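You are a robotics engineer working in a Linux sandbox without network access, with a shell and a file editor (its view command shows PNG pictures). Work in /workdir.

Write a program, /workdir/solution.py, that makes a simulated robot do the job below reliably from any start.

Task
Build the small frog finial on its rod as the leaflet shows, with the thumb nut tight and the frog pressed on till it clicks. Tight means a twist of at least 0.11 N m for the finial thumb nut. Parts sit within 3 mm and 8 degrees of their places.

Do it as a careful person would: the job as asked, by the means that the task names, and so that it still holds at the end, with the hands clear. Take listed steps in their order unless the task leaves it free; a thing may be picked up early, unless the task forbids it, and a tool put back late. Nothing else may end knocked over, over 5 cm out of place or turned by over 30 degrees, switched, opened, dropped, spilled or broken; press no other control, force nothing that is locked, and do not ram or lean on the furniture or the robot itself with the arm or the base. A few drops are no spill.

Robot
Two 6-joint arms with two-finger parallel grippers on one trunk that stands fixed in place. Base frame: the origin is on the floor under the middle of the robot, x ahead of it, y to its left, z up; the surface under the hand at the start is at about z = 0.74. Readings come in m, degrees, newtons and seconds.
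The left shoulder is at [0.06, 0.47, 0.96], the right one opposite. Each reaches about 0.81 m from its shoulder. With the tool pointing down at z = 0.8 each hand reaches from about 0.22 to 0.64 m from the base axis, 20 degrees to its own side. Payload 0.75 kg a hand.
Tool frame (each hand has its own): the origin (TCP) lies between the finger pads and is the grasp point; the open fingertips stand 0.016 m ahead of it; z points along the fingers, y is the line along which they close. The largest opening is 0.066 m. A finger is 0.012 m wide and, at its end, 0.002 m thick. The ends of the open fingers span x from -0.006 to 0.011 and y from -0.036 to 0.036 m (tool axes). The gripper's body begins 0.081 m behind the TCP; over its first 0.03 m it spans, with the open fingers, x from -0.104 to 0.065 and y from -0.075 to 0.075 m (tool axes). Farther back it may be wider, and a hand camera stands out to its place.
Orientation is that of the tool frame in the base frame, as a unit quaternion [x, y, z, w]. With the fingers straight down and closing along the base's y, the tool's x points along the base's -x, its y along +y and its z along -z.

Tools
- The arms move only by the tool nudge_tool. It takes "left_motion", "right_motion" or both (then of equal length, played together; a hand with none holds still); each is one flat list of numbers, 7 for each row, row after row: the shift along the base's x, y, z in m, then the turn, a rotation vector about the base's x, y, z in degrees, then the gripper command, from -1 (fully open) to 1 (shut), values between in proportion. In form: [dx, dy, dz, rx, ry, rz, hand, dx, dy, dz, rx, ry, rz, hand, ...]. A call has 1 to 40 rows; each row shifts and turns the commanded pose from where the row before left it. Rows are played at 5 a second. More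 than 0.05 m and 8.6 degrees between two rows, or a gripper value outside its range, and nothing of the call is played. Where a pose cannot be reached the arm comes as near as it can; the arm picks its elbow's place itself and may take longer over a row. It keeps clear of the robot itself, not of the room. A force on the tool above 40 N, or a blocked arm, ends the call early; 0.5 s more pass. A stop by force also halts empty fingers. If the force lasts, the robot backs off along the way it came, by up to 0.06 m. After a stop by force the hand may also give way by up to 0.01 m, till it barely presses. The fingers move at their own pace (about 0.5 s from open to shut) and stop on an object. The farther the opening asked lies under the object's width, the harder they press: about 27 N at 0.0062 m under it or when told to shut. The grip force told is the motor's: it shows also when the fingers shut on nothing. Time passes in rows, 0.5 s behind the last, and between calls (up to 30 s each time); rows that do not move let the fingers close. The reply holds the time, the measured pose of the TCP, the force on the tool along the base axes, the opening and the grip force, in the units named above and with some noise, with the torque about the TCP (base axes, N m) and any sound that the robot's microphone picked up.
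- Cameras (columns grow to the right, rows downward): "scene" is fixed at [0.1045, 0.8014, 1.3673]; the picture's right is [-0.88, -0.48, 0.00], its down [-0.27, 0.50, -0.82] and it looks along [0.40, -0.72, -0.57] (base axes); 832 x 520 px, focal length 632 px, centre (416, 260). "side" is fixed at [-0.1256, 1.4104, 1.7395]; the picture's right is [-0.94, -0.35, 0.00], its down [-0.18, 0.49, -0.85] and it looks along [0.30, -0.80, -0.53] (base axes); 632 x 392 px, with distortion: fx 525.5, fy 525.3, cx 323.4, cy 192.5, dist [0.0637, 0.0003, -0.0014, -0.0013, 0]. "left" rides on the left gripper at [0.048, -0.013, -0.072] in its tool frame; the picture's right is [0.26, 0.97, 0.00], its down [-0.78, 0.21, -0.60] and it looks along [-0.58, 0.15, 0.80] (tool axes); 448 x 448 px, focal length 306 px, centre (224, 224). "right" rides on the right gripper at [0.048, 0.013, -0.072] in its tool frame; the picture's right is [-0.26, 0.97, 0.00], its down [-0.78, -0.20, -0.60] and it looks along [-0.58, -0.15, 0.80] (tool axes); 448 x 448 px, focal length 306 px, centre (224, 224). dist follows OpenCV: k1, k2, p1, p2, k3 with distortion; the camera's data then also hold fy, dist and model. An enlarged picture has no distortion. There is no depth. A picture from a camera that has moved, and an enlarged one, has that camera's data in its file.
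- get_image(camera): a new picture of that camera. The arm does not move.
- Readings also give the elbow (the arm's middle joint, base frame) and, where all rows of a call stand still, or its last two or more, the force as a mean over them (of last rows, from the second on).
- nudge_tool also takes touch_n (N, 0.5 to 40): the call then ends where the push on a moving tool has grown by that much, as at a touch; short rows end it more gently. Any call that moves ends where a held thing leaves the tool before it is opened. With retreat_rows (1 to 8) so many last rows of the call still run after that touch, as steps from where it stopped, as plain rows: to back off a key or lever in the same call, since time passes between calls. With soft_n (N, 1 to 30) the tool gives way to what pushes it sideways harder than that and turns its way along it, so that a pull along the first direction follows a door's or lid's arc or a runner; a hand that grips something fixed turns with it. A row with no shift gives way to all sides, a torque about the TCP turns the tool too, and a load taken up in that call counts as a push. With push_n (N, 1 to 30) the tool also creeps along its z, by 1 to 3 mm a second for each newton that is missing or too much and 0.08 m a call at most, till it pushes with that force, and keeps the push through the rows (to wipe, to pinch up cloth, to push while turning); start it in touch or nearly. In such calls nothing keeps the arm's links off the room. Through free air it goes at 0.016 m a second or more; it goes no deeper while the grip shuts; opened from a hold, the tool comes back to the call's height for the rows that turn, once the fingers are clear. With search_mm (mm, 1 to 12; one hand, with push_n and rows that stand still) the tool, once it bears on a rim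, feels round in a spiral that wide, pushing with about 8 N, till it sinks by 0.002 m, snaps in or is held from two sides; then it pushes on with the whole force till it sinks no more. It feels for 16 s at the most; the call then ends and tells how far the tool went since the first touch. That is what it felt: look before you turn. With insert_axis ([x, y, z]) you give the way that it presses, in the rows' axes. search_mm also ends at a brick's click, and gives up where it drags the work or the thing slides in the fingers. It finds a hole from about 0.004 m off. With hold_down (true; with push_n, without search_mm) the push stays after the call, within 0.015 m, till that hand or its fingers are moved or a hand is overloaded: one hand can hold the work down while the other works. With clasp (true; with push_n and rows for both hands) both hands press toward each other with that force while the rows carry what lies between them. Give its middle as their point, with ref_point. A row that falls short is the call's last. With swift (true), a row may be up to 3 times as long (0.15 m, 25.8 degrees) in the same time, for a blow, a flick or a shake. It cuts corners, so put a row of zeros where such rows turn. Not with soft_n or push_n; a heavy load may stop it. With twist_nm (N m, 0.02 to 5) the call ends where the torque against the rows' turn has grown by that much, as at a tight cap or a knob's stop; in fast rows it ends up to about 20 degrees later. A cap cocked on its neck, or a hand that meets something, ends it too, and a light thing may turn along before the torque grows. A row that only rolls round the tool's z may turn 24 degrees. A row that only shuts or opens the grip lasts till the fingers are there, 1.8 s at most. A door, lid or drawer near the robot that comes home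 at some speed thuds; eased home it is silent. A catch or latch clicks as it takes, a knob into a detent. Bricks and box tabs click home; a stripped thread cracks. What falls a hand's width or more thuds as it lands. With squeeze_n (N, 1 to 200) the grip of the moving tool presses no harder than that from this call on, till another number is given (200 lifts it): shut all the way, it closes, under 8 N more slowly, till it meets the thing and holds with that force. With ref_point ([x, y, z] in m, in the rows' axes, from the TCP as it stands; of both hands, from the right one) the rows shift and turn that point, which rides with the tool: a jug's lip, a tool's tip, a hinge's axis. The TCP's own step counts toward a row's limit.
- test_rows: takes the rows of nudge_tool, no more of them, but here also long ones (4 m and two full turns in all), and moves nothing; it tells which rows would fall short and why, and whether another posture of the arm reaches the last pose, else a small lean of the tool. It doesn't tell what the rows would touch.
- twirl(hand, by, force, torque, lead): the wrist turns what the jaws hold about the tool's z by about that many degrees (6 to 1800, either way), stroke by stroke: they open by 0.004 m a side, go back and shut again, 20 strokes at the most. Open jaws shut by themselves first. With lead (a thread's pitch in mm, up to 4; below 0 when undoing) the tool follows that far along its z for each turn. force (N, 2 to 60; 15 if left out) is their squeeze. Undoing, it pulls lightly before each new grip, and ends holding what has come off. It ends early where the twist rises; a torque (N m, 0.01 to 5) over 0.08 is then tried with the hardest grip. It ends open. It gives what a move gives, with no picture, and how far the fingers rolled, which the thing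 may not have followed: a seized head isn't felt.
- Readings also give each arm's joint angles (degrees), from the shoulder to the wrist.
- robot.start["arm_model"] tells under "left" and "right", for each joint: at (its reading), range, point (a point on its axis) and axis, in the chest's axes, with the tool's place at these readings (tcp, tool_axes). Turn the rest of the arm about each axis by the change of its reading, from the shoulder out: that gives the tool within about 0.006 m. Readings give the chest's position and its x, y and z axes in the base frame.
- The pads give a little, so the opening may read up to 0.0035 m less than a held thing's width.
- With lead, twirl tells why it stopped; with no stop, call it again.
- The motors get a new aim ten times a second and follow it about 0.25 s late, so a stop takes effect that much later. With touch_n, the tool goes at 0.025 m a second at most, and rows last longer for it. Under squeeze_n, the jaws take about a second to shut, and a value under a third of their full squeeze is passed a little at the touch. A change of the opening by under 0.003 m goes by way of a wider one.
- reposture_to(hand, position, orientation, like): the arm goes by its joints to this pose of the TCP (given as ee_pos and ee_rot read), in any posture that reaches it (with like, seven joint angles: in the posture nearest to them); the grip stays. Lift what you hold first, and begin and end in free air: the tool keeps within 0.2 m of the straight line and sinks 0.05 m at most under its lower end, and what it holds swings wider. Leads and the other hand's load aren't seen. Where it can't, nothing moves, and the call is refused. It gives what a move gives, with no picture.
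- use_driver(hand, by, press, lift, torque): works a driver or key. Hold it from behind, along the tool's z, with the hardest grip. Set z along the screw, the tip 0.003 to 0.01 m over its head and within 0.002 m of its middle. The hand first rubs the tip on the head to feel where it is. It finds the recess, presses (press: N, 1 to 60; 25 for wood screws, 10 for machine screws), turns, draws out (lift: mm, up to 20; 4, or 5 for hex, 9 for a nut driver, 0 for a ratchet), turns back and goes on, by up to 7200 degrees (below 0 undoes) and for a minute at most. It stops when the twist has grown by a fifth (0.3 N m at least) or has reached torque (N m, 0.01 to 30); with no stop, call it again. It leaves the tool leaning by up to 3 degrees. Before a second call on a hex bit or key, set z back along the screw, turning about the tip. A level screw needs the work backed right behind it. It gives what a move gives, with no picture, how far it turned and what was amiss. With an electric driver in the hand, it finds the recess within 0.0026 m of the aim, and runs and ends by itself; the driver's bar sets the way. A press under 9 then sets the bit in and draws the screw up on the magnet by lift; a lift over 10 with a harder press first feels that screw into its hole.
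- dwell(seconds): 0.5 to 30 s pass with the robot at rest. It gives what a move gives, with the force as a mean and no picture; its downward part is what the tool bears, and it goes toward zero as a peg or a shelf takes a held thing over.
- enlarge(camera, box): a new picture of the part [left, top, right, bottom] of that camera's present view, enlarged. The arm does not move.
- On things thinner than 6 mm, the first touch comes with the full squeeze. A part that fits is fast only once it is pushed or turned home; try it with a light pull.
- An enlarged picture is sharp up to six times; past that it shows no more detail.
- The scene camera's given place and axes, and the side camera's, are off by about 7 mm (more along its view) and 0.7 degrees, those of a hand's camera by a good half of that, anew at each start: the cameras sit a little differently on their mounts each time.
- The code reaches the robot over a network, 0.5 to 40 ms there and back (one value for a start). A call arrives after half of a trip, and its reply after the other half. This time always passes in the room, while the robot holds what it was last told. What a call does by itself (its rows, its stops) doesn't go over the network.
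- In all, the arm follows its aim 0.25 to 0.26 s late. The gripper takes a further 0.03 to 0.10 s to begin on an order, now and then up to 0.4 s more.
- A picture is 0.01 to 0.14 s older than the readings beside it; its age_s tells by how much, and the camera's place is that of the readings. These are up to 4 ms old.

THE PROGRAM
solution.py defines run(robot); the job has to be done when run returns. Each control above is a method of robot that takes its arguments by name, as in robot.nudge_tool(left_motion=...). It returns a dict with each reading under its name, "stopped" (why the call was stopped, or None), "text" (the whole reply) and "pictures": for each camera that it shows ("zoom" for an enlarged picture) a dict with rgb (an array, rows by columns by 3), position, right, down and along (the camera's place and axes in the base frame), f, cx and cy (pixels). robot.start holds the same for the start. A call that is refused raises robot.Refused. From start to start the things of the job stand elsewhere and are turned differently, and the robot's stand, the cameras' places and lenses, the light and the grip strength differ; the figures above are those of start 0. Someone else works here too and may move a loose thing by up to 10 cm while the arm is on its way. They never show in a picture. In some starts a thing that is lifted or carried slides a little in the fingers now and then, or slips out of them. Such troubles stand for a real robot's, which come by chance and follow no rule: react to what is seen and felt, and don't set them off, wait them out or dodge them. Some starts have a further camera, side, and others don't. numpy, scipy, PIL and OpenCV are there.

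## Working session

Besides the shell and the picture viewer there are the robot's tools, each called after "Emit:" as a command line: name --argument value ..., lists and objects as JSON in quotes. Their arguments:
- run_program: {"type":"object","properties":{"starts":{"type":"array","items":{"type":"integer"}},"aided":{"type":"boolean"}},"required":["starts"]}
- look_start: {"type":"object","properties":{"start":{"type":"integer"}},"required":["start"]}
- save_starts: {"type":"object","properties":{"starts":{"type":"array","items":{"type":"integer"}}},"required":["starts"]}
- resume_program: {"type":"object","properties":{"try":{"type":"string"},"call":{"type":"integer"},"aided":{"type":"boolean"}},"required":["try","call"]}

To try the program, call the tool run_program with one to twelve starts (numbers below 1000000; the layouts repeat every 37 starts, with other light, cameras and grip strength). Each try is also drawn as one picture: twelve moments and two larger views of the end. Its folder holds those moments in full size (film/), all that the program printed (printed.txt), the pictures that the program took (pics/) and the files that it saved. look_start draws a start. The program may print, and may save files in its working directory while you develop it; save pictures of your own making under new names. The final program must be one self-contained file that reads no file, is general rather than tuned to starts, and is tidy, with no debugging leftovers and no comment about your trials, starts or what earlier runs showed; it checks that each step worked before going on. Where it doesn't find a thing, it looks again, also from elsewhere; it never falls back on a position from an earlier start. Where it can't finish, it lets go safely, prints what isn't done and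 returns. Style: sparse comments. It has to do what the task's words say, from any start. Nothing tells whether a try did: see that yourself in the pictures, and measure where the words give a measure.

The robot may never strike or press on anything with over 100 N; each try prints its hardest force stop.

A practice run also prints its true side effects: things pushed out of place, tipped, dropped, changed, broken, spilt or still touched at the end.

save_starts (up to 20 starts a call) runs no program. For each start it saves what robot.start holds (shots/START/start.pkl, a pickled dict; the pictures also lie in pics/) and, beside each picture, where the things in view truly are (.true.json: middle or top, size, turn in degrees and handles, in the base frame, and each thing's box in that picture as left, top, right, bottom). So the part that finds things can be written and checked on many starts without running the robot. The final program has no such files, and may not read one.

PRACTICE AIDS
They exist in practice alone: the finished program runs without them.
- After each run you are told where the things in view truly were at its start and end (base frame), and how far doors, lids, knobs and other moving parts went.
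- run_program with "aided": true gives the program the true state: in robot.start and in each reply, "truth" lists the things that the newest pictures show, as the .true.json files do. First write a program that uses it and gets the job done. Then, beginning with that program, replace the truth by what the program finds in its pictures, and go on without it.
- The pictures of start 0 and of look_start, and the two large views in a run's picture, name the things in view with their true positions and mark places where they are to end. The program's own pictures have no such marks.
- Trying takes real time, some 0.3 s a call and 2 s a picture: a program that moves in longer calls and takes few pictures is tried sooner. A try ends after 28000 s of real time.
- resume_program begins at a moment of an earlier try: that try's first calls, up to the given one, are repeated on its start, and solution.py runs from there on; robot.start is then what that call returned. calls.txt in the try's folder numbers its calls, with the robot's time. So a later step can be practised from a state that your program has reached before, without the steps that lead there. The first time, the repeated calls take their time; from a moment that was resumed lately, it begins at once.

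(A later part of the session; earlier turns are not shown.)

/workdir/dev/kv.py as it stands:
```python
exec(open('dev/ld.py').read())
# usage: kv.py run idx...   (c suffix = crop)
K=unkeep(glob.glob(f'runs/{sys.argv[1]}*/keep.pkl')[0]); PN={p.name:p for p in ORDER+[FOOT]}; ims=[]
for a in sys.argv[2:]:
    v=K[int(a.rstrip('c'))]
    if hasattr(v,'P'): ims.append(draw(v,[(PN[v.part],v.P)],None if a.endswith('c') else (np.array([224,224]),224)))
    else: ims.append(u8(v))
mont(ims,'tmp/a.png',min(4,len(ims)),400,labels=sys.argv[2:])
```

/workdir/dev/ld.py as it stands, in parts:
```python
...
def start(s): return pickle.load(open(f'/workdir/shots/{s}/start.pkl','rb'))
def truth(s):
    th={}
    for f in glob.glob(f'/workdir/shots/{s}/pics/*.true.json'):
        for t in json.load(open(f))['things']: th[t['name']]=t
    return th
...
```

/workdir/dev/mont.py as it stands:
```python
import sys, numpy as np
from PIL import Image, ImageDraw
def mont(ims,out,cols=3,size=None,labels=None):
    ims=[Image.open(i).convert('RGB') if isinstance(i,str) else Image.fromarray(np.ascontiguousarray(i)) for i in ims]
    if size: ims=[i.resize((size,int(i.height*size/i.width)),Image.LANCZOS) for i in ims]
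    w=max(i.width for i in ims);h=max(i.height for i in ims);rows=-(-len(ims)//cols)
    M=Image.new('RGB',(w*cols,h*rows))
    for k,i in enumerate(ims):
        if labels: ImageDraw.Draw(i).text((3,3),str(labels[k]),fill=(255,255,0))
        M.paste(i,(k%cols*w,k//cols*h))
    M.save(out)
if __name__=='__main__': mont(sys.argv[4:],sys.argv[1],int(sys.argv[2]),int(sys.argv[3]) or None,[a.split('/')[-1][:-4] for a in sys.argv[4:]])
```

```bash
cd /workdir; python3 - <<'E'
import pickle,numpy as np
np.set_printoptions(suppress=True,linewidth=170,precision=2,threshold=100000)
L=pickle.load(open('runs/026_start2/log.pkl','rb')); n=len(L)//2
print(np.c_[L[:n,1:],np.full(n,np.nan),L[n:,3:]])
E
```

```text
[[ 2.   -1.5  -0.07  3.1  -1.75 -0.83 -0.96 -0.51   nan  1.55  1.79 -0.83  0.06 -1.37 -1.06]
 [ 0.    0.   -0.17  0.6   0.45  0.72  1.53  1.26   nan  1.55  0.39  0.27  0.85  0.61 -0.01]
 [ 2.   -1.5   0.03  3.2  -1.75 -1.22 -1.61 -1.02   nan  1.55  1.69 -0.93 -0.02 -1.33 -0.98]
 [ 0.    0.   -0.17  0.6   0.35  0.9   1.82  1.51   nan  1.45 -0.21  0.87  1.13  1.1   0.27]
 [ 2.   -1.5   0.03  3.3  -1.85 -0.5  -0.88 -0.64   nan  1.45  1.49 -0.83 -0.44 -1.54 -0.97]
 [ 0.    0.   -0.17  0.5   0.55  1.83  2.42  1.64   nan  1.45 -0.01  0.67  0.97  0.85  0.16]
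 [ 2.   -1.5   0.03  3.4  -1.95 -0.38 -1.05 -0.87   nan  1.45  1.79 -1.03 -0.19 -1.48 -1.04]
 [ 0.    0.   -0.07  0.1   0.65  0.44  1.72  1.64   nan  1.35 -0.11  0.77  0.75  0.74  0.16]
 [ 2.   -1.5   0.03  2.6  -1.45 -0.7  -0.79 -0.45   nan  1.35  1.89 -1.03 -0.44 -1.4  -0.84]
 [ 0.    0.    0.03 -0.1   0.75  1.07  1.93  1.52   nan  1.35  0.19  0.67  0.72  0.69  0.15]
 [ 0.    0.    0.03 -0.1   0.75  0.67  1.66  1.46   nan  1.25  0.09  0.67  0.85  0.81  0.17]
 [ 0.3   0.    0.13  0.2   0.45 -1.36 -1.17 -0.5    nan  1.25  0.09  0.57 -0.05 -1.26 -0.94]
 [ 0.6   0.    0.13  1.3   0.05  1.49  1.88  1.2    nan  1.25  0.39  0.47 -0.54 -1.43 -0.82]
 [ 0.9   0.    0.13  1.    0.55  1.34  1.87  1.3    nan  1.25  0.59  0.47 -0.1  -1.11 -0.88]
 [ 1.2   0.    0.13  1.3   0.25 -0.6  -0.89 -0.62   nan  1.25  0.79  0.47 -0.17 -1.15 -0.85]
 [ 1.5   0.    0.13  2.    0.15  0.6   1.17  0.9    nan  1.15  1.19  0.47  0.01 -1.01 -0.83]
 [ 1.8   0.    0.23  2.1   0.05 -0.36 -0.37 -0.21   nan  1.15  1.39  0.47 -0.19 -1.17 -0.89]
 [ 2.1   0.    0.23  2.6  -0.05 -1.16 -1.37 -0.84   nan  1.15  1.79  0.47  0.52 -0.31 -0.6 ]
 [ 2.4   0.    0.23  2.6   0.05 -0.51 -0.34 -0.13   nan  1.15  1.99  0.47  0.06 -0.96 -0.79]
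 [ 2.7   0.    0.23  2.7   0.25 -0.33 -0.34 -0.22   nan  1.15  2.19  0.47 -0.08 -0.9  -0.7 ]
 [ 3.    0.    0.33  3.4   0.15 -1.25 -1.45 -0.84   nan  1.05  2.29  0.57 -0.2  -0.89 -0.67]
 [ 2.7   0.    0.23  3.    0.45  0.26  1.24  1.17   nan  1.05  2.39  0.67  0.19 -0.34 -0.38]
 [ 2.4   0.    0.23  2.5   0.75 -0.13  0.43  0.6    nan  1.05  2.19  0.67  0.4  -0.18 -0.28]
 [ 2.1   0.    0.23  2.4   0.65  0.71  1.38  1.14   nan  1.05  2.09  0.67  0.8   0.86  0.23]
 [ 1.8   0.    0.23  1.9   0.55 -1.36 -1.27 -0.59   nan  1.05  1.89  0.67  0.55  0.97  0.48]
 [ 1.5   0.    0.23  1.9   0.45 -0.54 -0.22  0.11   nan  0.95  1.59  0.77  0.99  1.14  0.34]
 [ 1.2   0.    0.23  1.2   0.75  0.83  1.74  1.41   nan  0.95  0.99  0.77  0.93  1.08  0.32]
 [ 0.9   0.    0.23  1.3   0.45  1.07  1.41  0.95   nan  0.95  0.99  0.77  0.1  -0.09 -0.06]
 [ 0.6   0.    0.23  0.9   0.45  1.39  2.01  1.43   nan  0.95  0.49  0.77  0.1  -0.11 -0.11]
 [ 0.3   0.    0.23  0.3   0.65  0.19  0.44  0.45   nan  0.95  0.39  0.77  0.34  0.26  0.11]
 [ 0.    0.    0.23  0.1   0.65 -0.11  0.28  0.44   nan  0.95 -0.21  0.87  0.81  0.64  0.15]
 [ 0.    0.    0.23  0.1   0.65  0.51  0.41  0.21   nan  0.95 -0.21  0.87  0.48  0.28  0.02]
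 [ 0.    0.3   0.33  0.7   0.15 -1.02 -1.21 -0.74   nan  0.85 -0.21  0.87  0.23 -0.21 -0.32]
 [ 0.    0.6   0.23  0.7   0.45 -0.07 -0.4  -0.41   nan  0.85 -0.21  0.87 -0.04 -1.09 -0.88]
 [ 0.    0.9   0.23  0.2   1.25  0.54  0.59  0.35   nan  0.85 -0.21  1.57  0.61  0.54  0.04]
 [ 0.    1.2   0.33  0.8   1.05 -0.51 -0.62 -0.41   nan  0.85 -0.21  1.57  0.06 -0.43 -0.41]
 [ 0.    1.5   0.23  0.3   1.95  0.55  1.05  0.85   nan  0.85 -0.21  1.87  0.38 -0.57 -0.72]
 [ 0.    1.8   0.23  0.2   1.95 -0.58 -1.03 -0.79   nan  0.85 -0.21  2.57  0.43  0.09 -0.16]
 [ 0.    2.1   0.23  0.2   2.25 -0.74 -0.65 -0.29   nan  0.85 -0.11  2.57 -0.37 -0.77 -0.47]
 [ 0.    2.4   0.23  0.2   2.55  0.01 -0.01  0.01   nan  0.75 -0.11  2.87  0.46  0.   -0.33]
 [ 0.    2.7   0.23  0.2   2.85  1.92  2.1   1.22   nan  0.75 -0.11  2.87 -0.38 -0.8  -0.47]
 [ 0.    3.    0.33  0.1   3.25 -0.58 -0.59 -0.33   nan  0.75 -0.11  3.37 -0.1  -0.57 -0.46]
 [ 0.    2.7   0.23 -0.    3.25  1.18  1.67  1.15   nan  0.75 -0.11  3.37  0.19 -0.28 -0.33]
 [ 0.    2.4   0.33 -0.4   3.15 -0.53 -0.35 -0.04   nan  0.75 -0.31  3.37  0.27 -0.08 -0.17]
 [ 0.    2.1   0.43 -0.9   3.35 -0.85 -0.49 -0.02   nan  0.75 -0.21  2.67 -0.35 -1.13 -0.66]
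 [ 0.    1.8   0.43  0.2   2.05 -0.61 -1.29 -1.05   nan  0.75 -0.21  2.67  0.34  0.09 -0.11]
 [ 0.    1.5   0.43  0.3   2.05  0.16  0.47  0.45   nan  0.75 -0.31  2.17  0.13  0.18  0.08]
 [ 0.    1.2   0.43  0.2   1.55 -1.04 -1.31 -0.84   nan  0.65 -0.31  2.17  0.27  0.34  0.11]
 [ 0.    0.9   0.43 -0.    1.65  0.67  0.93  0.7    nan  0.65 -0.11  1.37  0.6   0.57  0.09]
 [ 0.    0.6   0.43 -0.4   1.65 -0.67 -0.88 -0.57   nan  0.65 -0.11  1.37  0.51  0.25 -0.04]
 [ 0.    0.3   0.43 -0.4   1.15 -0.88 -1.02 -0.59   nan  0.65  0.19  0.67  0.93  0.86  0.17]
 [ 0.    0.    0.43 -0.4   0.65 -1.19 -1.2  -0.62   nan  0.65 -0.01  0.77  0.23  0.94  0.57]
 [ 0.13 -0.13  0.43 -0.3   0.55 -1.32 -1.35 -0.75   nan  0.65 -1.11  1.97  0.66  1.2   0.58]
 [ 0.64  0.1   0.53  0.7   0.35 -1.23 -1.5  -0.92   nan  0.65  0.89  1.47 -0.22 -0.73 -0.41]
 [-0.54  0.36  0.43 -0.2   0.65  0.4   1.29  1.25   nan  0.65  0.49  0.47  0.28  0.47  0.32]
 [ 1.3   0.95  0.53  0.3   1.45 -0.2  -0.52 -0.53   nan  0.65  1.19  2.27 -0.15 -0.97 -0.79]
 [-0.7  -1.27  0.43 -1.   -0.15  0.86  1.38  1.16   nan  0.65  1.19  2.27 -0.02 -0.47 -0.37]
 [-0.62  0.04  0.53 -0.6   0.05 -1.03 -1.11 -0.71   nan  0.65  0.09 -0.43 -0.07 -0.03  0.09]
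 [-2.33 -0.22  0.43 -2.2   0.15 -0.62 -0.13  0.21   nan  0.65  0.09  0.87  0.1   0.31  0.13]
 [-1.25 -0.73  0.43 -1.4  -0.45 -1.19 -1.4  -0.87   nan  0.55 -1.21  1.17  0.81  1.08  0.55]
 [-0.54 -0.32  0.53 -0.8  -0.05 -0.57 -0.77 -0.62   nan  0.65 -0.61  1.47 -0.76 -1.01 -0.48]
 [ 0.41  1.04  0.53 -0.    1.25 -1.47 -1.34 -0.74   nan  0.55 -1.61  0.47  0.27  0.66  0.5 ]
 [-0.13  1.37  0.53 -0.    1.85  0.86  1.05  0.65   nan  0.55 -0.81 -0.73 -0.61 -1.37 -0.76]
 [-0.67  0.35  0.53 -0.4   0.85 -0.23  0.08  0.28   nan  0.65  1.09 -0.03 -0.27 -0.57 -0.41]
 [ 0.9   0.09  0.63  1.6   0.05 -0.99 -1.6  -1.17   nan  0.55  0.39  0.27  0.77  1.07  0.43]
 [-0.74 -0.92  0.53 -0.   -0.55  0.22  0.45  0.46   nan  0.65  0.99  1.87 -0.49 -0.76 -0.44]
 [-0.46  0.22  0.53 -0.2   0.35  0.55  0.76  0.55   nan  0.55  0.89 -1.43  0.52  1.11  0.74]
 [-1.01 -0.21  0.53 -0.7   0.15 -1.03 -1.38 -0.93   nan  0.55  0.19  1.07  1.15  1.21  0.34]
 [-0.16  0.54  0.53 -0.1   0.35 -0.79 -1.09 -0.84   nan  0.55  0.49  0.27 -0.55 -1.29 -0.72]
 [ 0.21  0.36  0.53  0.2   0.85  0.26  0.84  0.75   nan  0.55  1.39 -0.63 -0.46 -1.06 -0.56]
 [-0.65 -0.13  0.53 -0.5   0.65  0.99  1.46  1.17   nan  0.55 -0.81  1.67  0.57  1.21  0.65]
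 [ 0.78  1.49  0.53  0.5   2.05  0.3   0.55  0.39   nan  0.55 -0.81  2.57 -0.22 -0.38 -0.27]]
```

```bash
cd /workdir
grep -n "in hand" runs/015_start2/printed.txt | cut -c1-60 | awk '{printf "%s | ", $0} END{print ""}'; python3 dev/kv.py 015 16 17 23 24 30 31 37 38 46 47 52 60
```

```text
12:in hand plinth disc [15 fix [ 0.3 -0.2  0.1]] 0.8629 [ 0. | 13:in hand plinth disc [16 fix [-0.1 -0.2 -0.3]] 0.8949 [-0. | 17:in hand plinth disc [17 fix [-0.2 -0.  -0.6]] 0.8864 [ 0. | 31:in hand waisted spool [22 NOFIX [0. 0. 0.]] 0.9282 [ 2.19 | 32:in hand waisted spool [23 fix [ 0.4 -0.   0.5]] 0.9064 [  | 36:in hand waisted spool [24 fix [-0.2  0.1 -0. ]] 0.9232 [  | 50:in hand bead ring [29 NOFIX [0. 0. 0.]] 0.8393 [ -0.62    | 51:in hand bead ring [30 fix [ 0.   0.8 -0.4]] 0.8501 [ 0.1  | 55:in hand bead ring [31 fix [-0.2  0.2 -0.1]] 0.8274 [ 0.04 | 69:in hand flared cup [36 fix [ 0.2 -0.3 -0.2]] 0.9019 [ 0.5 | 70:in hand flared cup [37 fix [-0.3  0.1 -0.2]] 0.89 [-0.04  | 74:in hand flared cup [38 fix [-0.1 -0.2 -0.1]] 0.8781 [ 0.0 | 79:in hand flared cup [39 fix [-0.1 -0.5 -0.4]] 0.8935 [-0.  | 93:in hand finial ball [44 fix [ 0.3 -0.3 -0.1]] 0.6246 [ 0. | 94:in hand finial ball [45 fix [-0.  -0.3 -0.4]] 0.779 [-0.1 | 98:in hand finial ball [46 fix [-0.4 -0.1  0.1]] 0.6825 [ 0. | 112:in hand neck collar [51 fix [ 0.2 -0.1 -0.3]] 0.8444 [-0 | 113:in hand neck collar [52 fix [ 0.  -0.5 -0.3]] 0.8344 [-0 | 117:in hand neck collar [53 fix [-0.1 -0.1 -0.2]] 0.8316 [-0 | 122:in hand neck collar [54 fix [ 0.  -0.2 -0.1]] 0.8397 [ 0 | 135:in hand thumb nut [59 fix [ 0.  -0.1 -0.1]] 0.7654 [-0.3 | 136:in hand thumb nut [60 fix [-0.1 -0.3 -1. ]] 0.608 [  0.0 | 140:in hand thumb nut [61 fix [-0.4  0.   0.1]] 0.6078 [ 0.1 | 148:in hand thumb nut [62 fix [-0.5 -0.1  0.1]] 0.6195 [-0.4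 | 
```

View /workdir/tmp/a.png

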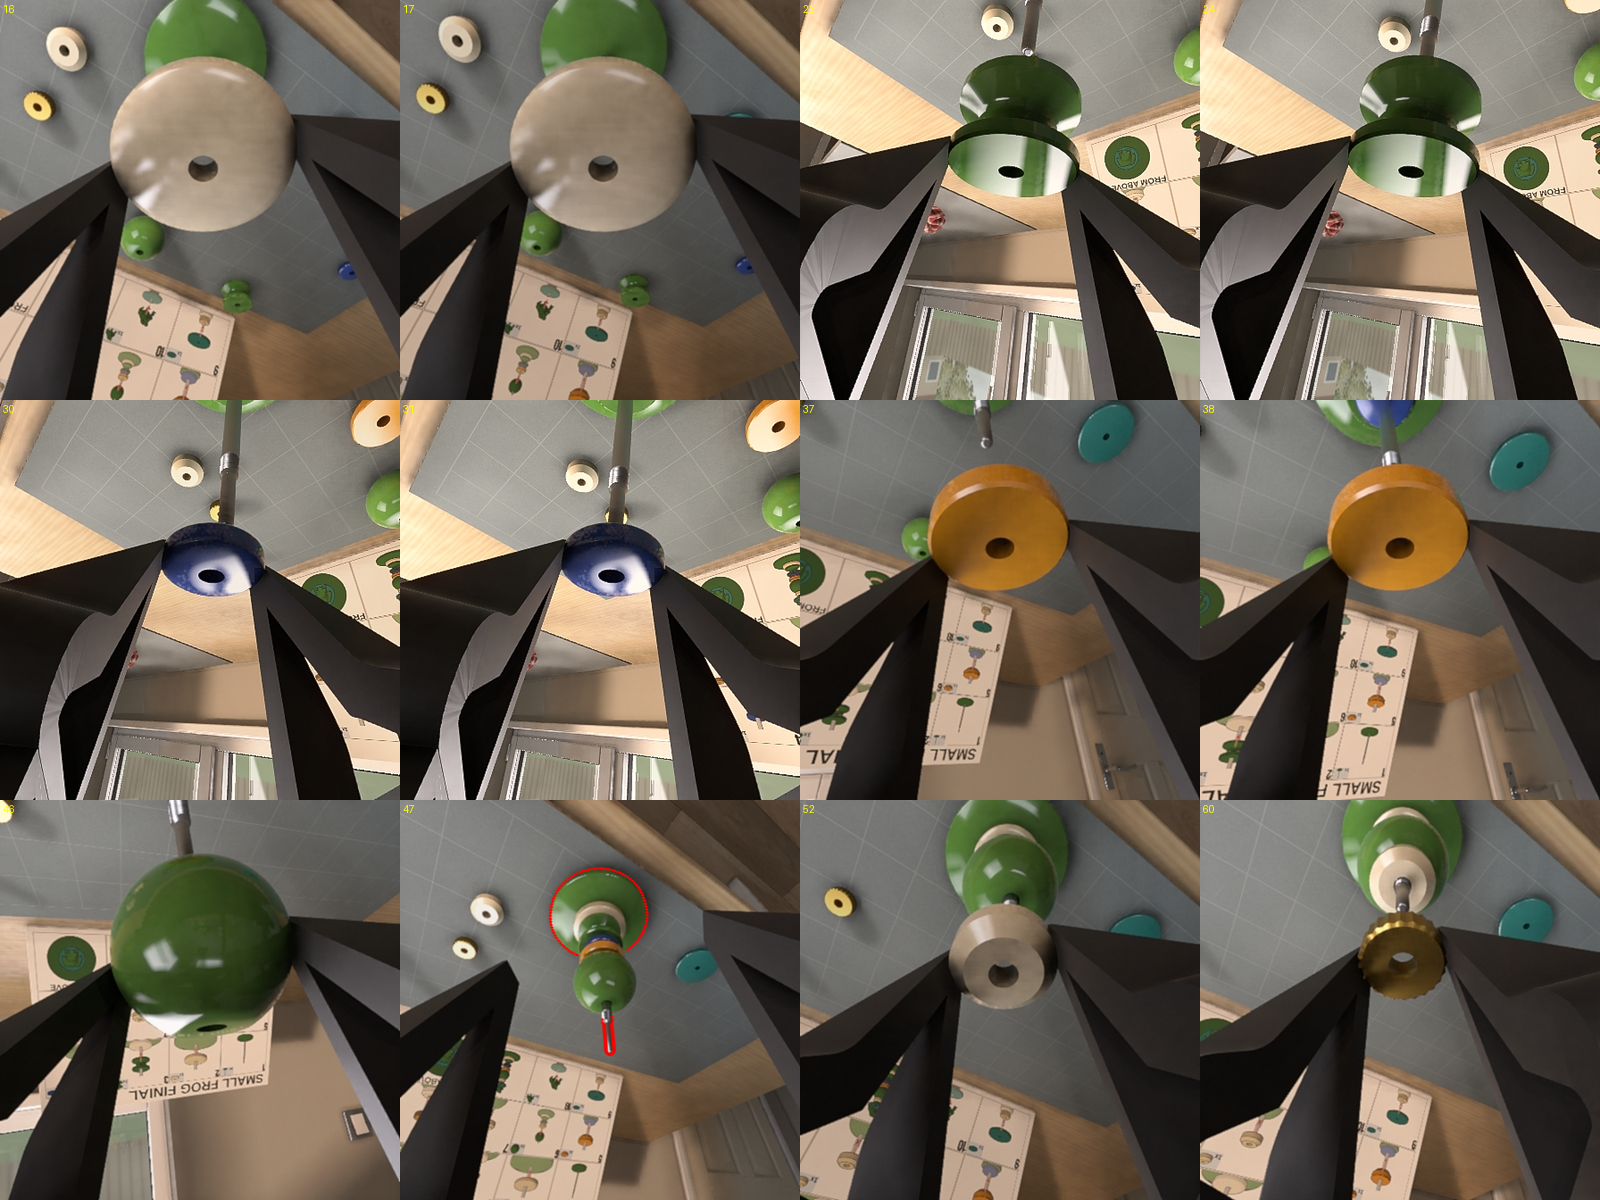

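```bash
cd /workdir; python3 - <<'E'
exec(open('dev/ld.py').read())
N=['weighted finial foot','plinth disc','waisted spool','bead ring','flared cup','finial ball','neck collar','finial thumb nut','lily pad','little frog']
for s in range(20):
    t=truth(s); print(s,np.round(t['finial project board']['centre'][:2],2),[int(1000*min(np.hypot(t[n]['centre'][0]-.06,t[n]['centre'][1]-y) for y in(.47,-.47))) for n in N])
E
python3 - <<'E'
import pickle
s=pickle.load(open('/workdir/shots/2/start.pkl','rb')); print(s.keys()); print(s['text'][:1500])
E
```

```text
0 [0.47 0.06] [647, 571, 533, 529, 512, 281, 516, 476, 444, 578]
1 [ 0.46 -0.03] [619, 519, 328, 507, 320, 415, 439, 547, 562, 385]
2 [ 0.52 -0.03] [515, 449, 688, 519, 637, 694, 485, 534, 529, 528]
3 [ 0.47 -0.04] [625, 540, 403, 669, 290, 582, 621, 522, 530, 448]
4 [0.47 0.06] [549, 621, 571, 534, 379, 413, 523, 442, 361, 715]
5 [0.46 0.04] [578, 416, 307, 571, 545, 422, 479, 489, 475, 638]
6 [ 0.46 -0.03] [555, 382, 688, 617, 541, 333, 481, 641, 530, 452]
7 [0.47 0.06] [646, 545, 566, 521, 469, 613, 534, 479, 535, 572]
8 [ 0.46 -0.01] [660, 535, 536, 490, 424, 547, 606, 356, 351, 478]
9 [0.41 0.05] [595, 506, 472, 435, 557, 368, 488, 309, 517, 437]
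10 [ 0.42 -0.08] [433, 273, 467, 494, 550, 582, 350, 509, 530, 567]
11 [0.42 0.01] [640, 505, 375, 571, 431, 457, 338, 298, 502, 487]
12 [ 0.47 -0.04] [654, 492, 602, 515, 400, 373, 495, 425, 479, 396]
13 [0.46 0.13] [458, 517, 503, 279, 400, 383, 428, 639, 402, 622]
14 [ 0.47 -0.08] [617, 273, 479, 513, 380, 440, 663, 445, 614, 569]
15 [0.47 0.02] [641, 516, 559, 321, 497, 513, 417, 348, 517, 607]
16 [0.42 0.02] [570, 400, 559, 578, 370, 499, 431, 299, 363, 335]
17 [ 0.47 -0.1 ] [624, 320, 493, 600, 496, 572, 564, 440, 508, 434]
18 [0.41 0.1 ] [614, 396, 543, 632, 506, 437, 589, 385, 356, 351]
19 [ 0.47 -0.01] [531, 385, 607, 365, 629, 528, 548, 511, 436, 429]
dict_keys(['stopped', 'text', 'time', 'left_ee_pos', 'left_ee_rot', 'left_wrist_force', 'left_wrist_torque', 'left_finger_gap', 'left_grasp_force', 'left_joint angles', 'left_elbow', 'right_ee_pos', 'right_ee_rot', 'right_wrist_force', 'right_wrist_torque', 'right_finger_gap', 'right_grasp_force', 'right_joint angles', 'right_elbow', 'chest position', 'chest axes', 'pictures', 'arm_model'])
time: 0.0
left_ee_pos: [0.2791, 0.0796, 1.07]
left_ee_rot: [0.0, 1.0, 0.005, -0.003]
left_wrist_force: [-0.2, -0.3, -0.3]
left_wrist_torque: [0.01, -0.03, 0.0]
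left_finger_gap: 0.066
left_grasp_force: 0.2
left_joint angles: [60.7, 19.0, 0.0, 62.3, 0.0, 99.5, 60.6]
left_elbow: [0.1341, 0.336, 1.2258]
right_ee_pos: [0.4408, -0.2881, 1.0106]
right_ee_rot: [-0.001, 1.0, -0.002, -0.005]
right_wrist_force: [0.7, 0.7, -0.3]
right_wrist_torque: [-0.01, 0.0, -0.05]
right_finger_gap: 0.066
right_grasp_force: 0.0
right_joint angles: [25.5, 13.1, 0.0, 82.4, 0.1, 85.2, 25.3]
right_elbow: [0.1729, -0.4187, 1.2395]
chest position: [-0.0002, -0.0001, 0.9599]
chest axes: [[1.0, 0.0, 0.0], [0.0, 1.0, 0.0], [0.0, 0.0, 1.0]]
```

```bash
cd /workdir; wc -l src/*.py; cat src/a_cam.py src/c_kin.py src/d_arm.py
```

```text
   93 src/a_cam.py
  103 src/b_grid.py
   41 src/c_kin.py
  185 src/d_arm.py
   45 src/e_fingers.py
  129 src/f_parts.py
   63 src/g_fit.py
   70 src/h_room.py
   23 src/i_find.py
  202 src/j_job.py
  954 total
import itertools

import cv2
import numpy as np
from numpy.linalg import inv, norm
from scipy.optimize import least_squares
from scipy.spatial.transform import Rotation

UP = np.array([0.0, 0.0, 1.0])
BOARD_Z = 0.749
BOARD_HALF = np.array([0.175, 0.35])
CELL = 0.05
GRID_PHASE = np.array([0.0, 0.025])


def turn(vector):
    return cv2.Rodrigues(np.asarray(vector, float))[0]


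def turn_of(matrix):
    return Rotation.from_matrix(matrix).as_rotvec()


def unit(v):
    return v / (norm(v, axis=-1, keepdims=True) + 1e-12)


def pose(position, rotation=np.eye(3)):
    T = np.eye(4)
    T[:3, :3], T[:3, 3] = rotation, position
    return T


def apply(T, points):
    return np.asarray(points) @ T[:3, :3].T + T[:3, 3]


def moved(T, x):
    return pose(T[:3, 3] + x[:3], turn(x[3:]) @ T[:3, :3])


def raised(T, height):
    return pose(T[:3, 3] + height * UP, T[:3, :3])


def difference(A, B):
    return np.r_[A[:3, 3] - B[:3, 3], turn_of(A[:3, :3] @ B[:3, :3].T)]


def wrap(x, period):
    return (x + period / 2) % period - period / 2


def sample(image, uv):
    uv = np.asarray(uv, np.float32) - 0.5
    flat = uv.reshape(-1, 2)
    wide = np.resize(flat, (len(flat) // 1000 + 1, 1000, 2))
    out = cv2.remap(image, wide, None, cv2.INTER_LINEAR, borderMode=cv2.BORDER_REPLICATE)
    return out.reshape(-1, *image.shape[2:])[:len(flat)].reshape(uv.shape[:-1] + image.shape[2:])


class View:
    """A picture with its camera; T is the camera's pose, read at first and later corrected."""

    def __init__(self, picture):
        self.rgb = np.asarray(picture["rgb"], np.float32)
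        self.logs = np.log(self.rgb + 8)
        self.soft = cv2.GaussianBlur(self.logs, (0, 0), 1.0) @ CONTRAST
        self.f = float(picture["f"])
        self.c = np.array([picture["cx"], picture["cy"]], float)
        u, _, vt = np.linalg.svd(np.array([picture[k] for k in ("right", "down", "along")], float).T)
        self.read = pose(picture["position"], u @ vt)
        self.T = self.read.copy()
        self.size = np.array(self.rgb.shape[1::-1])
        self.covers = []

    def project(self, points, T=None):
        T = self.T if T is None else T
        p = (np.asarray(points) - T[:3, 3]) @ T[:3, :3]
        return self.c + self.f * p[..., :2] / np.maximum(p[..., 2:], 1e-4)

    def rays(self, uv, T=None):
        T = self.T if T is None else T
        xy = (np.asarray(uv, float) - self.c) / self.f
        return np.concatenate([xy, np.ones_like(xy[..., :1])], -1) @ T[:3, :3].T

    def on_level(self, uv, z, T=None):
        T = self.T if T is None else T
        d = self.rays(uv, T)
        return T[:3, 3] + d * (z - T[2, 3]) / np.minimum(d[..., 2:], -1e-3)

    def inside(self, uv, margin=0):
        return np.all((uv > margin) & (uv < self.size - margin), -1)


SIDE = {"left": 1, "right": -1}
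UPPER, KINK, FORE, HAND = 0.3059, np.arctan(0.2), 0.3, 0.2
LIMITS = np.radians([[-170, -98, 28, -170, 14, -168], [170, 66, 172, 170, 121, 168]])


def about(axis, angle):
    return turn(np.eye(3)[axis] * angle)


def tool_axes(heading, tilt=0.0, roll=0.0):
    """Fingers down, then leant forward by tilt towards heading, and rolled about themselves."""
    return about(2, heading) @ about(1, np.pi - tilt) @ about(2, roll)


class Kinematics:
    """Joints: waist, shoulder, elbow, forearm roll, wrist pitch, wrist roll."""

    def __init__(self, shoulder):
        self.shoulder = np.asarray(shoulder, float)

    def forward(self, q):
        waist = about(2, q[0])
        fore = waist @ about(1, q[1] + q[2])
        R = fore @ about(2, q[3]) @ about(1, q[4]) @ about(2, q[5])
        elbow = self.shoulder + UPPER * (waist @ about(1, q[1] + KINK))[:, 2]
        return pose(elbow + FORE * fore[:, 2] + HAND * R[:, 2], R)

    def joints(self, T):
        d = T[:3, 3] - HAND * T[:3, 2] - self.shoulder
        span = norm(d)
        bend = np.arccos(np.clip((span ** 2 - UPPER ** 2 - FORE ** 2) / (2 * UPPER * FORE), -1, 1))
        upper = np.arctan2(np.hypot(*d[:2]), d[2]) - np.arctan2(FORE * np.sin(bend), UPPER + FORE * np.cos(bend))
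        waist = np.arctan2(d[1], d[0])
        W = (about(2, waist) @ about(1, upper + bend)).T @ T[:3, :3]
        wrist = np.arctan2(W[1, 2], W[0, 2]), np.arccos(np.clip(W[2, 2], -1, 1)), np.arctan2(W[2, 1], -W[2, 0])
        return np.array([waist, upper - KINK, bend + KINK, *wrist])

    def heading(self, point):
        return np.arctan2(point[1] - self.shoulder[1], point[0] - self.shoulder[0])


class Trouble(Exception):
    pass


class Arm:
    """One arm. Poses are true ones in the board's frame; a filter fed by the grid maps readings to them."""

    def __init__(self, rig, name):
        self.rig, self.name, self.side = rig, name, SIDE[name]
        start = rig.robot.start
        self.kin = Kinematics(np.add(start["chest position"], start["arm_model"][name]["point"][1]))
        self.command = self.reading()
        self.grip = -1.0
        self.mount = inv(self.reading()) @ View(start["pictures"][name]).read
        self.eye = self.mount.copy()
        self.origin = np.array([0.46, 0.0, 0.0])
        self.errors = np.zeros(18)
        spread = [0.03, 0.03, 0.005, 0.004, 0.004, 0.03] + [0.012] * 3 + [0.04] * 3 + [0.004] * 3 + [0.008] * 3
        self.doubt = np.diag(np.square(spread))
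        self.fixes, self.fixed_at, self.grey = 0, self.q(), None
        self.way, self.bias = np.zeros(6), np.zeros(6)

    def value(self, key):
        return self.rig.state[f"{self.name}_{key}"]

    def reading(self):
        return pose(self.value("ee_pos"), Rotation.from_quat(self.value("ee_rot")).as_matrix())

    def q(self):
        return self.kin.joints(self.reading())

    def camera_at(self, q, errors=None):
        x = self.errors if errors is None else errors
        return (pose(x[:3], turn(x[3:6])) @ pose(-self.origin) @ self.kin.forward(q + x[6:12])
                @ pose(x[12:15], turn(x[15:])) @ self.mount)

    def tool(self, q=None):
        return self.camera_at(self.q() if q is None else q) @ inv(self.eye)

    def joints_for(self, T):
        x = self.errors
        flange = (pose(self.origin) @ inv(pose(x[:3], turn(x[3:6]))) @ T @ self.eye @ inv(self.mount)
                  @ inv(pose(x[12:15], turn(x[15:]))))
        return self.kin.joints(flange) - x[6:12]

    def shoulder(self):
        return apply(pose(self.errors[:3], turn(self.errors[3:6])), self.kin.shoulder - self.origin)

    def heading(self, point):
        d = np.asarray(point)[:2] - self.shoulder()[:2]
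        return np.arctan2(d[1], d[0])

    def reaches(self, T):
        q = self.joints_for(T)
        return bool(np.all((q > LIMITS[0]) & (q < LIMITS[1])))

    def view(self, picture):
        view = View(picture)
        view.q = self.kin.joints(view.read @ inv(self.mount))
        view.T, view.arm, view.gap = self.camera_at(view.q), self, self.value("finger_gap")
        view.grey, view.fixed = self.grey, False
        return view

    def look(self):
        view = self.view(self.rig.robot.get_image(camera=self.name)["pictures"][self.name])
        self.locate(view)
        return view

    def locate(self, view):
        """Correct the arm's model by the grid in this view."""
        self.last_view = view
        grey = board_colour(view)
        if grey is None:
            return
        view.grey = grey
        found = fit_grid(view, 7.5 if self.fixes < 1 else 4.5 if self.fixes < 4 else 1.5)
        if found is None:
            return
        T, info = found
        travel = min(norm(view.q - self.fixed_at), 1.0) + 0.05
        doubt = self.doubt + np.diag(np.r_[np.zeros(12), [0.0004] * 3, [0.001] * 3] ** 2) * travel
        noise = 0.5 * inv(info + np.eye(6)) + np.diag(np.r_[[5e-5] * 3, [2e-4] * 3] ** 2)
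        x = self.errors
        for _ in range(3):
            at = self.camera_at(view.q, x)
            H = np.array([difference(self.camera_at(view.q, x + e), at) / 1e-5 for e in np.eye(18) * 1e-5]).T
            miss = difference(T, at) + H @ (x - self.errors)
            weight = inv(H @ doubt @ H.T + noise)
            x = self.errors + doubt @ H.T @ weight @ miss
        view.miss = miss, miss @ weight @ miss
        if miss @ weight @ miss > 150:
            return
        self.errors, self.doubt = x, doubt - doubt @ H.T @ weight @ H @ doubt
        self.fixes, self.fixed_at, self.grey = self.fixes + 1, view.q, grey
        view.T, view.fixed = self.camera_at(view.q), True

    def play(self, poses, rest=0, **options):
        """Send commanded poses (base frame) as rows; returns why they were cut short, or None."""
        poses = [self.command] + list(poses)
        poses += [poses[-1]] * rest
        for first in range(0, len(poses) - 1, 40):
            part = poses[first:first + 41]
            steps = [difference(b, a) for a, b in zip(part, part[1:])]
            rows = [float(v) for d in steps for v in (*d[:3], *np.degrees(d[3:]), self.grip)]
            reply = self.rig.call("nudge_tool", **{f"{self.name}_motion": rows}, **options)
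            self.command = part[-1]
            if reply["stopped"] or "out of reach" in reply["text"]:
                self.command, self.way = self.reading(), np.zeros(6)
                self.rig.call("reposture_to", hand=self.name, position=self.value("ee_pos"),
                              orientation=self.value("ee_rot"), like=self.value("joint angles"))
                return reply["stopped"] or "out of reach"
        return None

    def path(self, start, T, speed):
        """Joint angles that take the tool straight from start to T, easing in and out."""
        q0, q1 = self.joints_for(start), self.joints_for(T)
        n = int(max(norm(T[:3, 3] - start[:3, 3]) / (speed / 5), np.abs(q1 - q0).max() / 0.09) * 1.4) + 1
        path = [q0]
        for s in np.linspace(0, 1, n + 1)[1:]:
            s -= 0.4 * np.sin(2 * np.pi * s) / (2 * np.pi)
            axes = self.tool(q0 + s * (q1 - q0))[:3, :3]
            path.append(self.joints_for(pose(start[:3, 3] + s * (T[:3, 3] - start[:3, 3]), axes)))
        return path

    def follow(self, path, free=True):
        """Go along the path with each joint's command leading by its play; a free move also learns the sag."""
        anchor, poses = path[0], [self.command]
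        for q in path[1:]:
            moving = np.abs(q - anchor) > STILL
            self.way = np.where(moving, np.sign(q - anchor), self.way)
            anchor = np.where(moving, q, anchor)
            goal = self.kin.forward(np.clip(q + self.bias + self.way * PLAY, *(LIMITS + [[-0.09], [0.05]])))
            step = difference(goal, poses[-1])
            parts = int(max(norm(step[:3]) / 0.048, norm(step[3:]) / 0.145)) + 1
            poses += [moved(poses[-1], step * (k + 1) / parts) for k in range(parts)]
        stop = self.play(poses[1:], 1)
        if free and not stop:
            self.bias = np.clip(self.kin.joints(self.command) - self.q() - self.way * PLAY, -0.06, 0.06)
        return stop

    def glide(self, T, speed=0.15, free=True):
        return self.follow(self.path(self.tool(), T, speed), free)

    def edge(self, T, point, free=True):
        """Bring that point of the tool to where T has it, sparing the shoulder, whose play is the widest."""
        def miss(q):
            now = self.tool(q)
            return np.r_[apply(now, point) - apply(T, point), 0.01 * difference(now, T)[3:]]

        q, others = self.q(), np.eye(6)[[0, 2, 3, 4, 5]]
        for _ in range(3):
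            J = np.array([(miss(q + 1e-5 * e) - miss(q)) / 1e-5 for e in others]).T
            q = q - np.linalg.lstsq(J, miss(q), rcond=None)[0] @ others
        if norm(difference(self.tool(q), T)[3:]) > 0.06 or q[2] < LIMITS[0, 2] - 0.06:
            return self.glide(T, 0.03, free)
        self.way[1] = 0
        return self.follow(np.linspace(self.q(), q, 3 + int(norm(miss(self.q())[:3]) / 0.004)), free)

    def settle(self, T, point, across=0.0006, along=0.001, tries=6):
        """Edge on until that point of the tool is where T has it; returns what is left."""
        for attempt in range(tries + 1):
            miss = apply(self.tool(), point) - apply(T, point)
            if attempt == tries or (norm(miss[:2]) < across and abs(miss[2]) < along):
                return miss
            self.edge(T, point)

    def set_gap(self, gap, **options):
        self.grip = float(np.clip(1 - 2 * gap / 0.066, -1, 1))
        return self.play([], 2, **options)


PLAY = np.radians([0.17, 1.1, 0.15, 0.3, 0.25, 0.15])
STILL = np.radians([0.02, 0.1, 0.04, 0.15, 0.08, 0.5])


class Rig:
    def __init__(self, robot):
        self.robot, self.state = robot, robot.start
        self.arms = {name: Arm(self, name) for name in SIDE}

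    def call(self, control, **arguments):
        self.state = getattr(self.robot, control)(**arguments)
        return self.state
```

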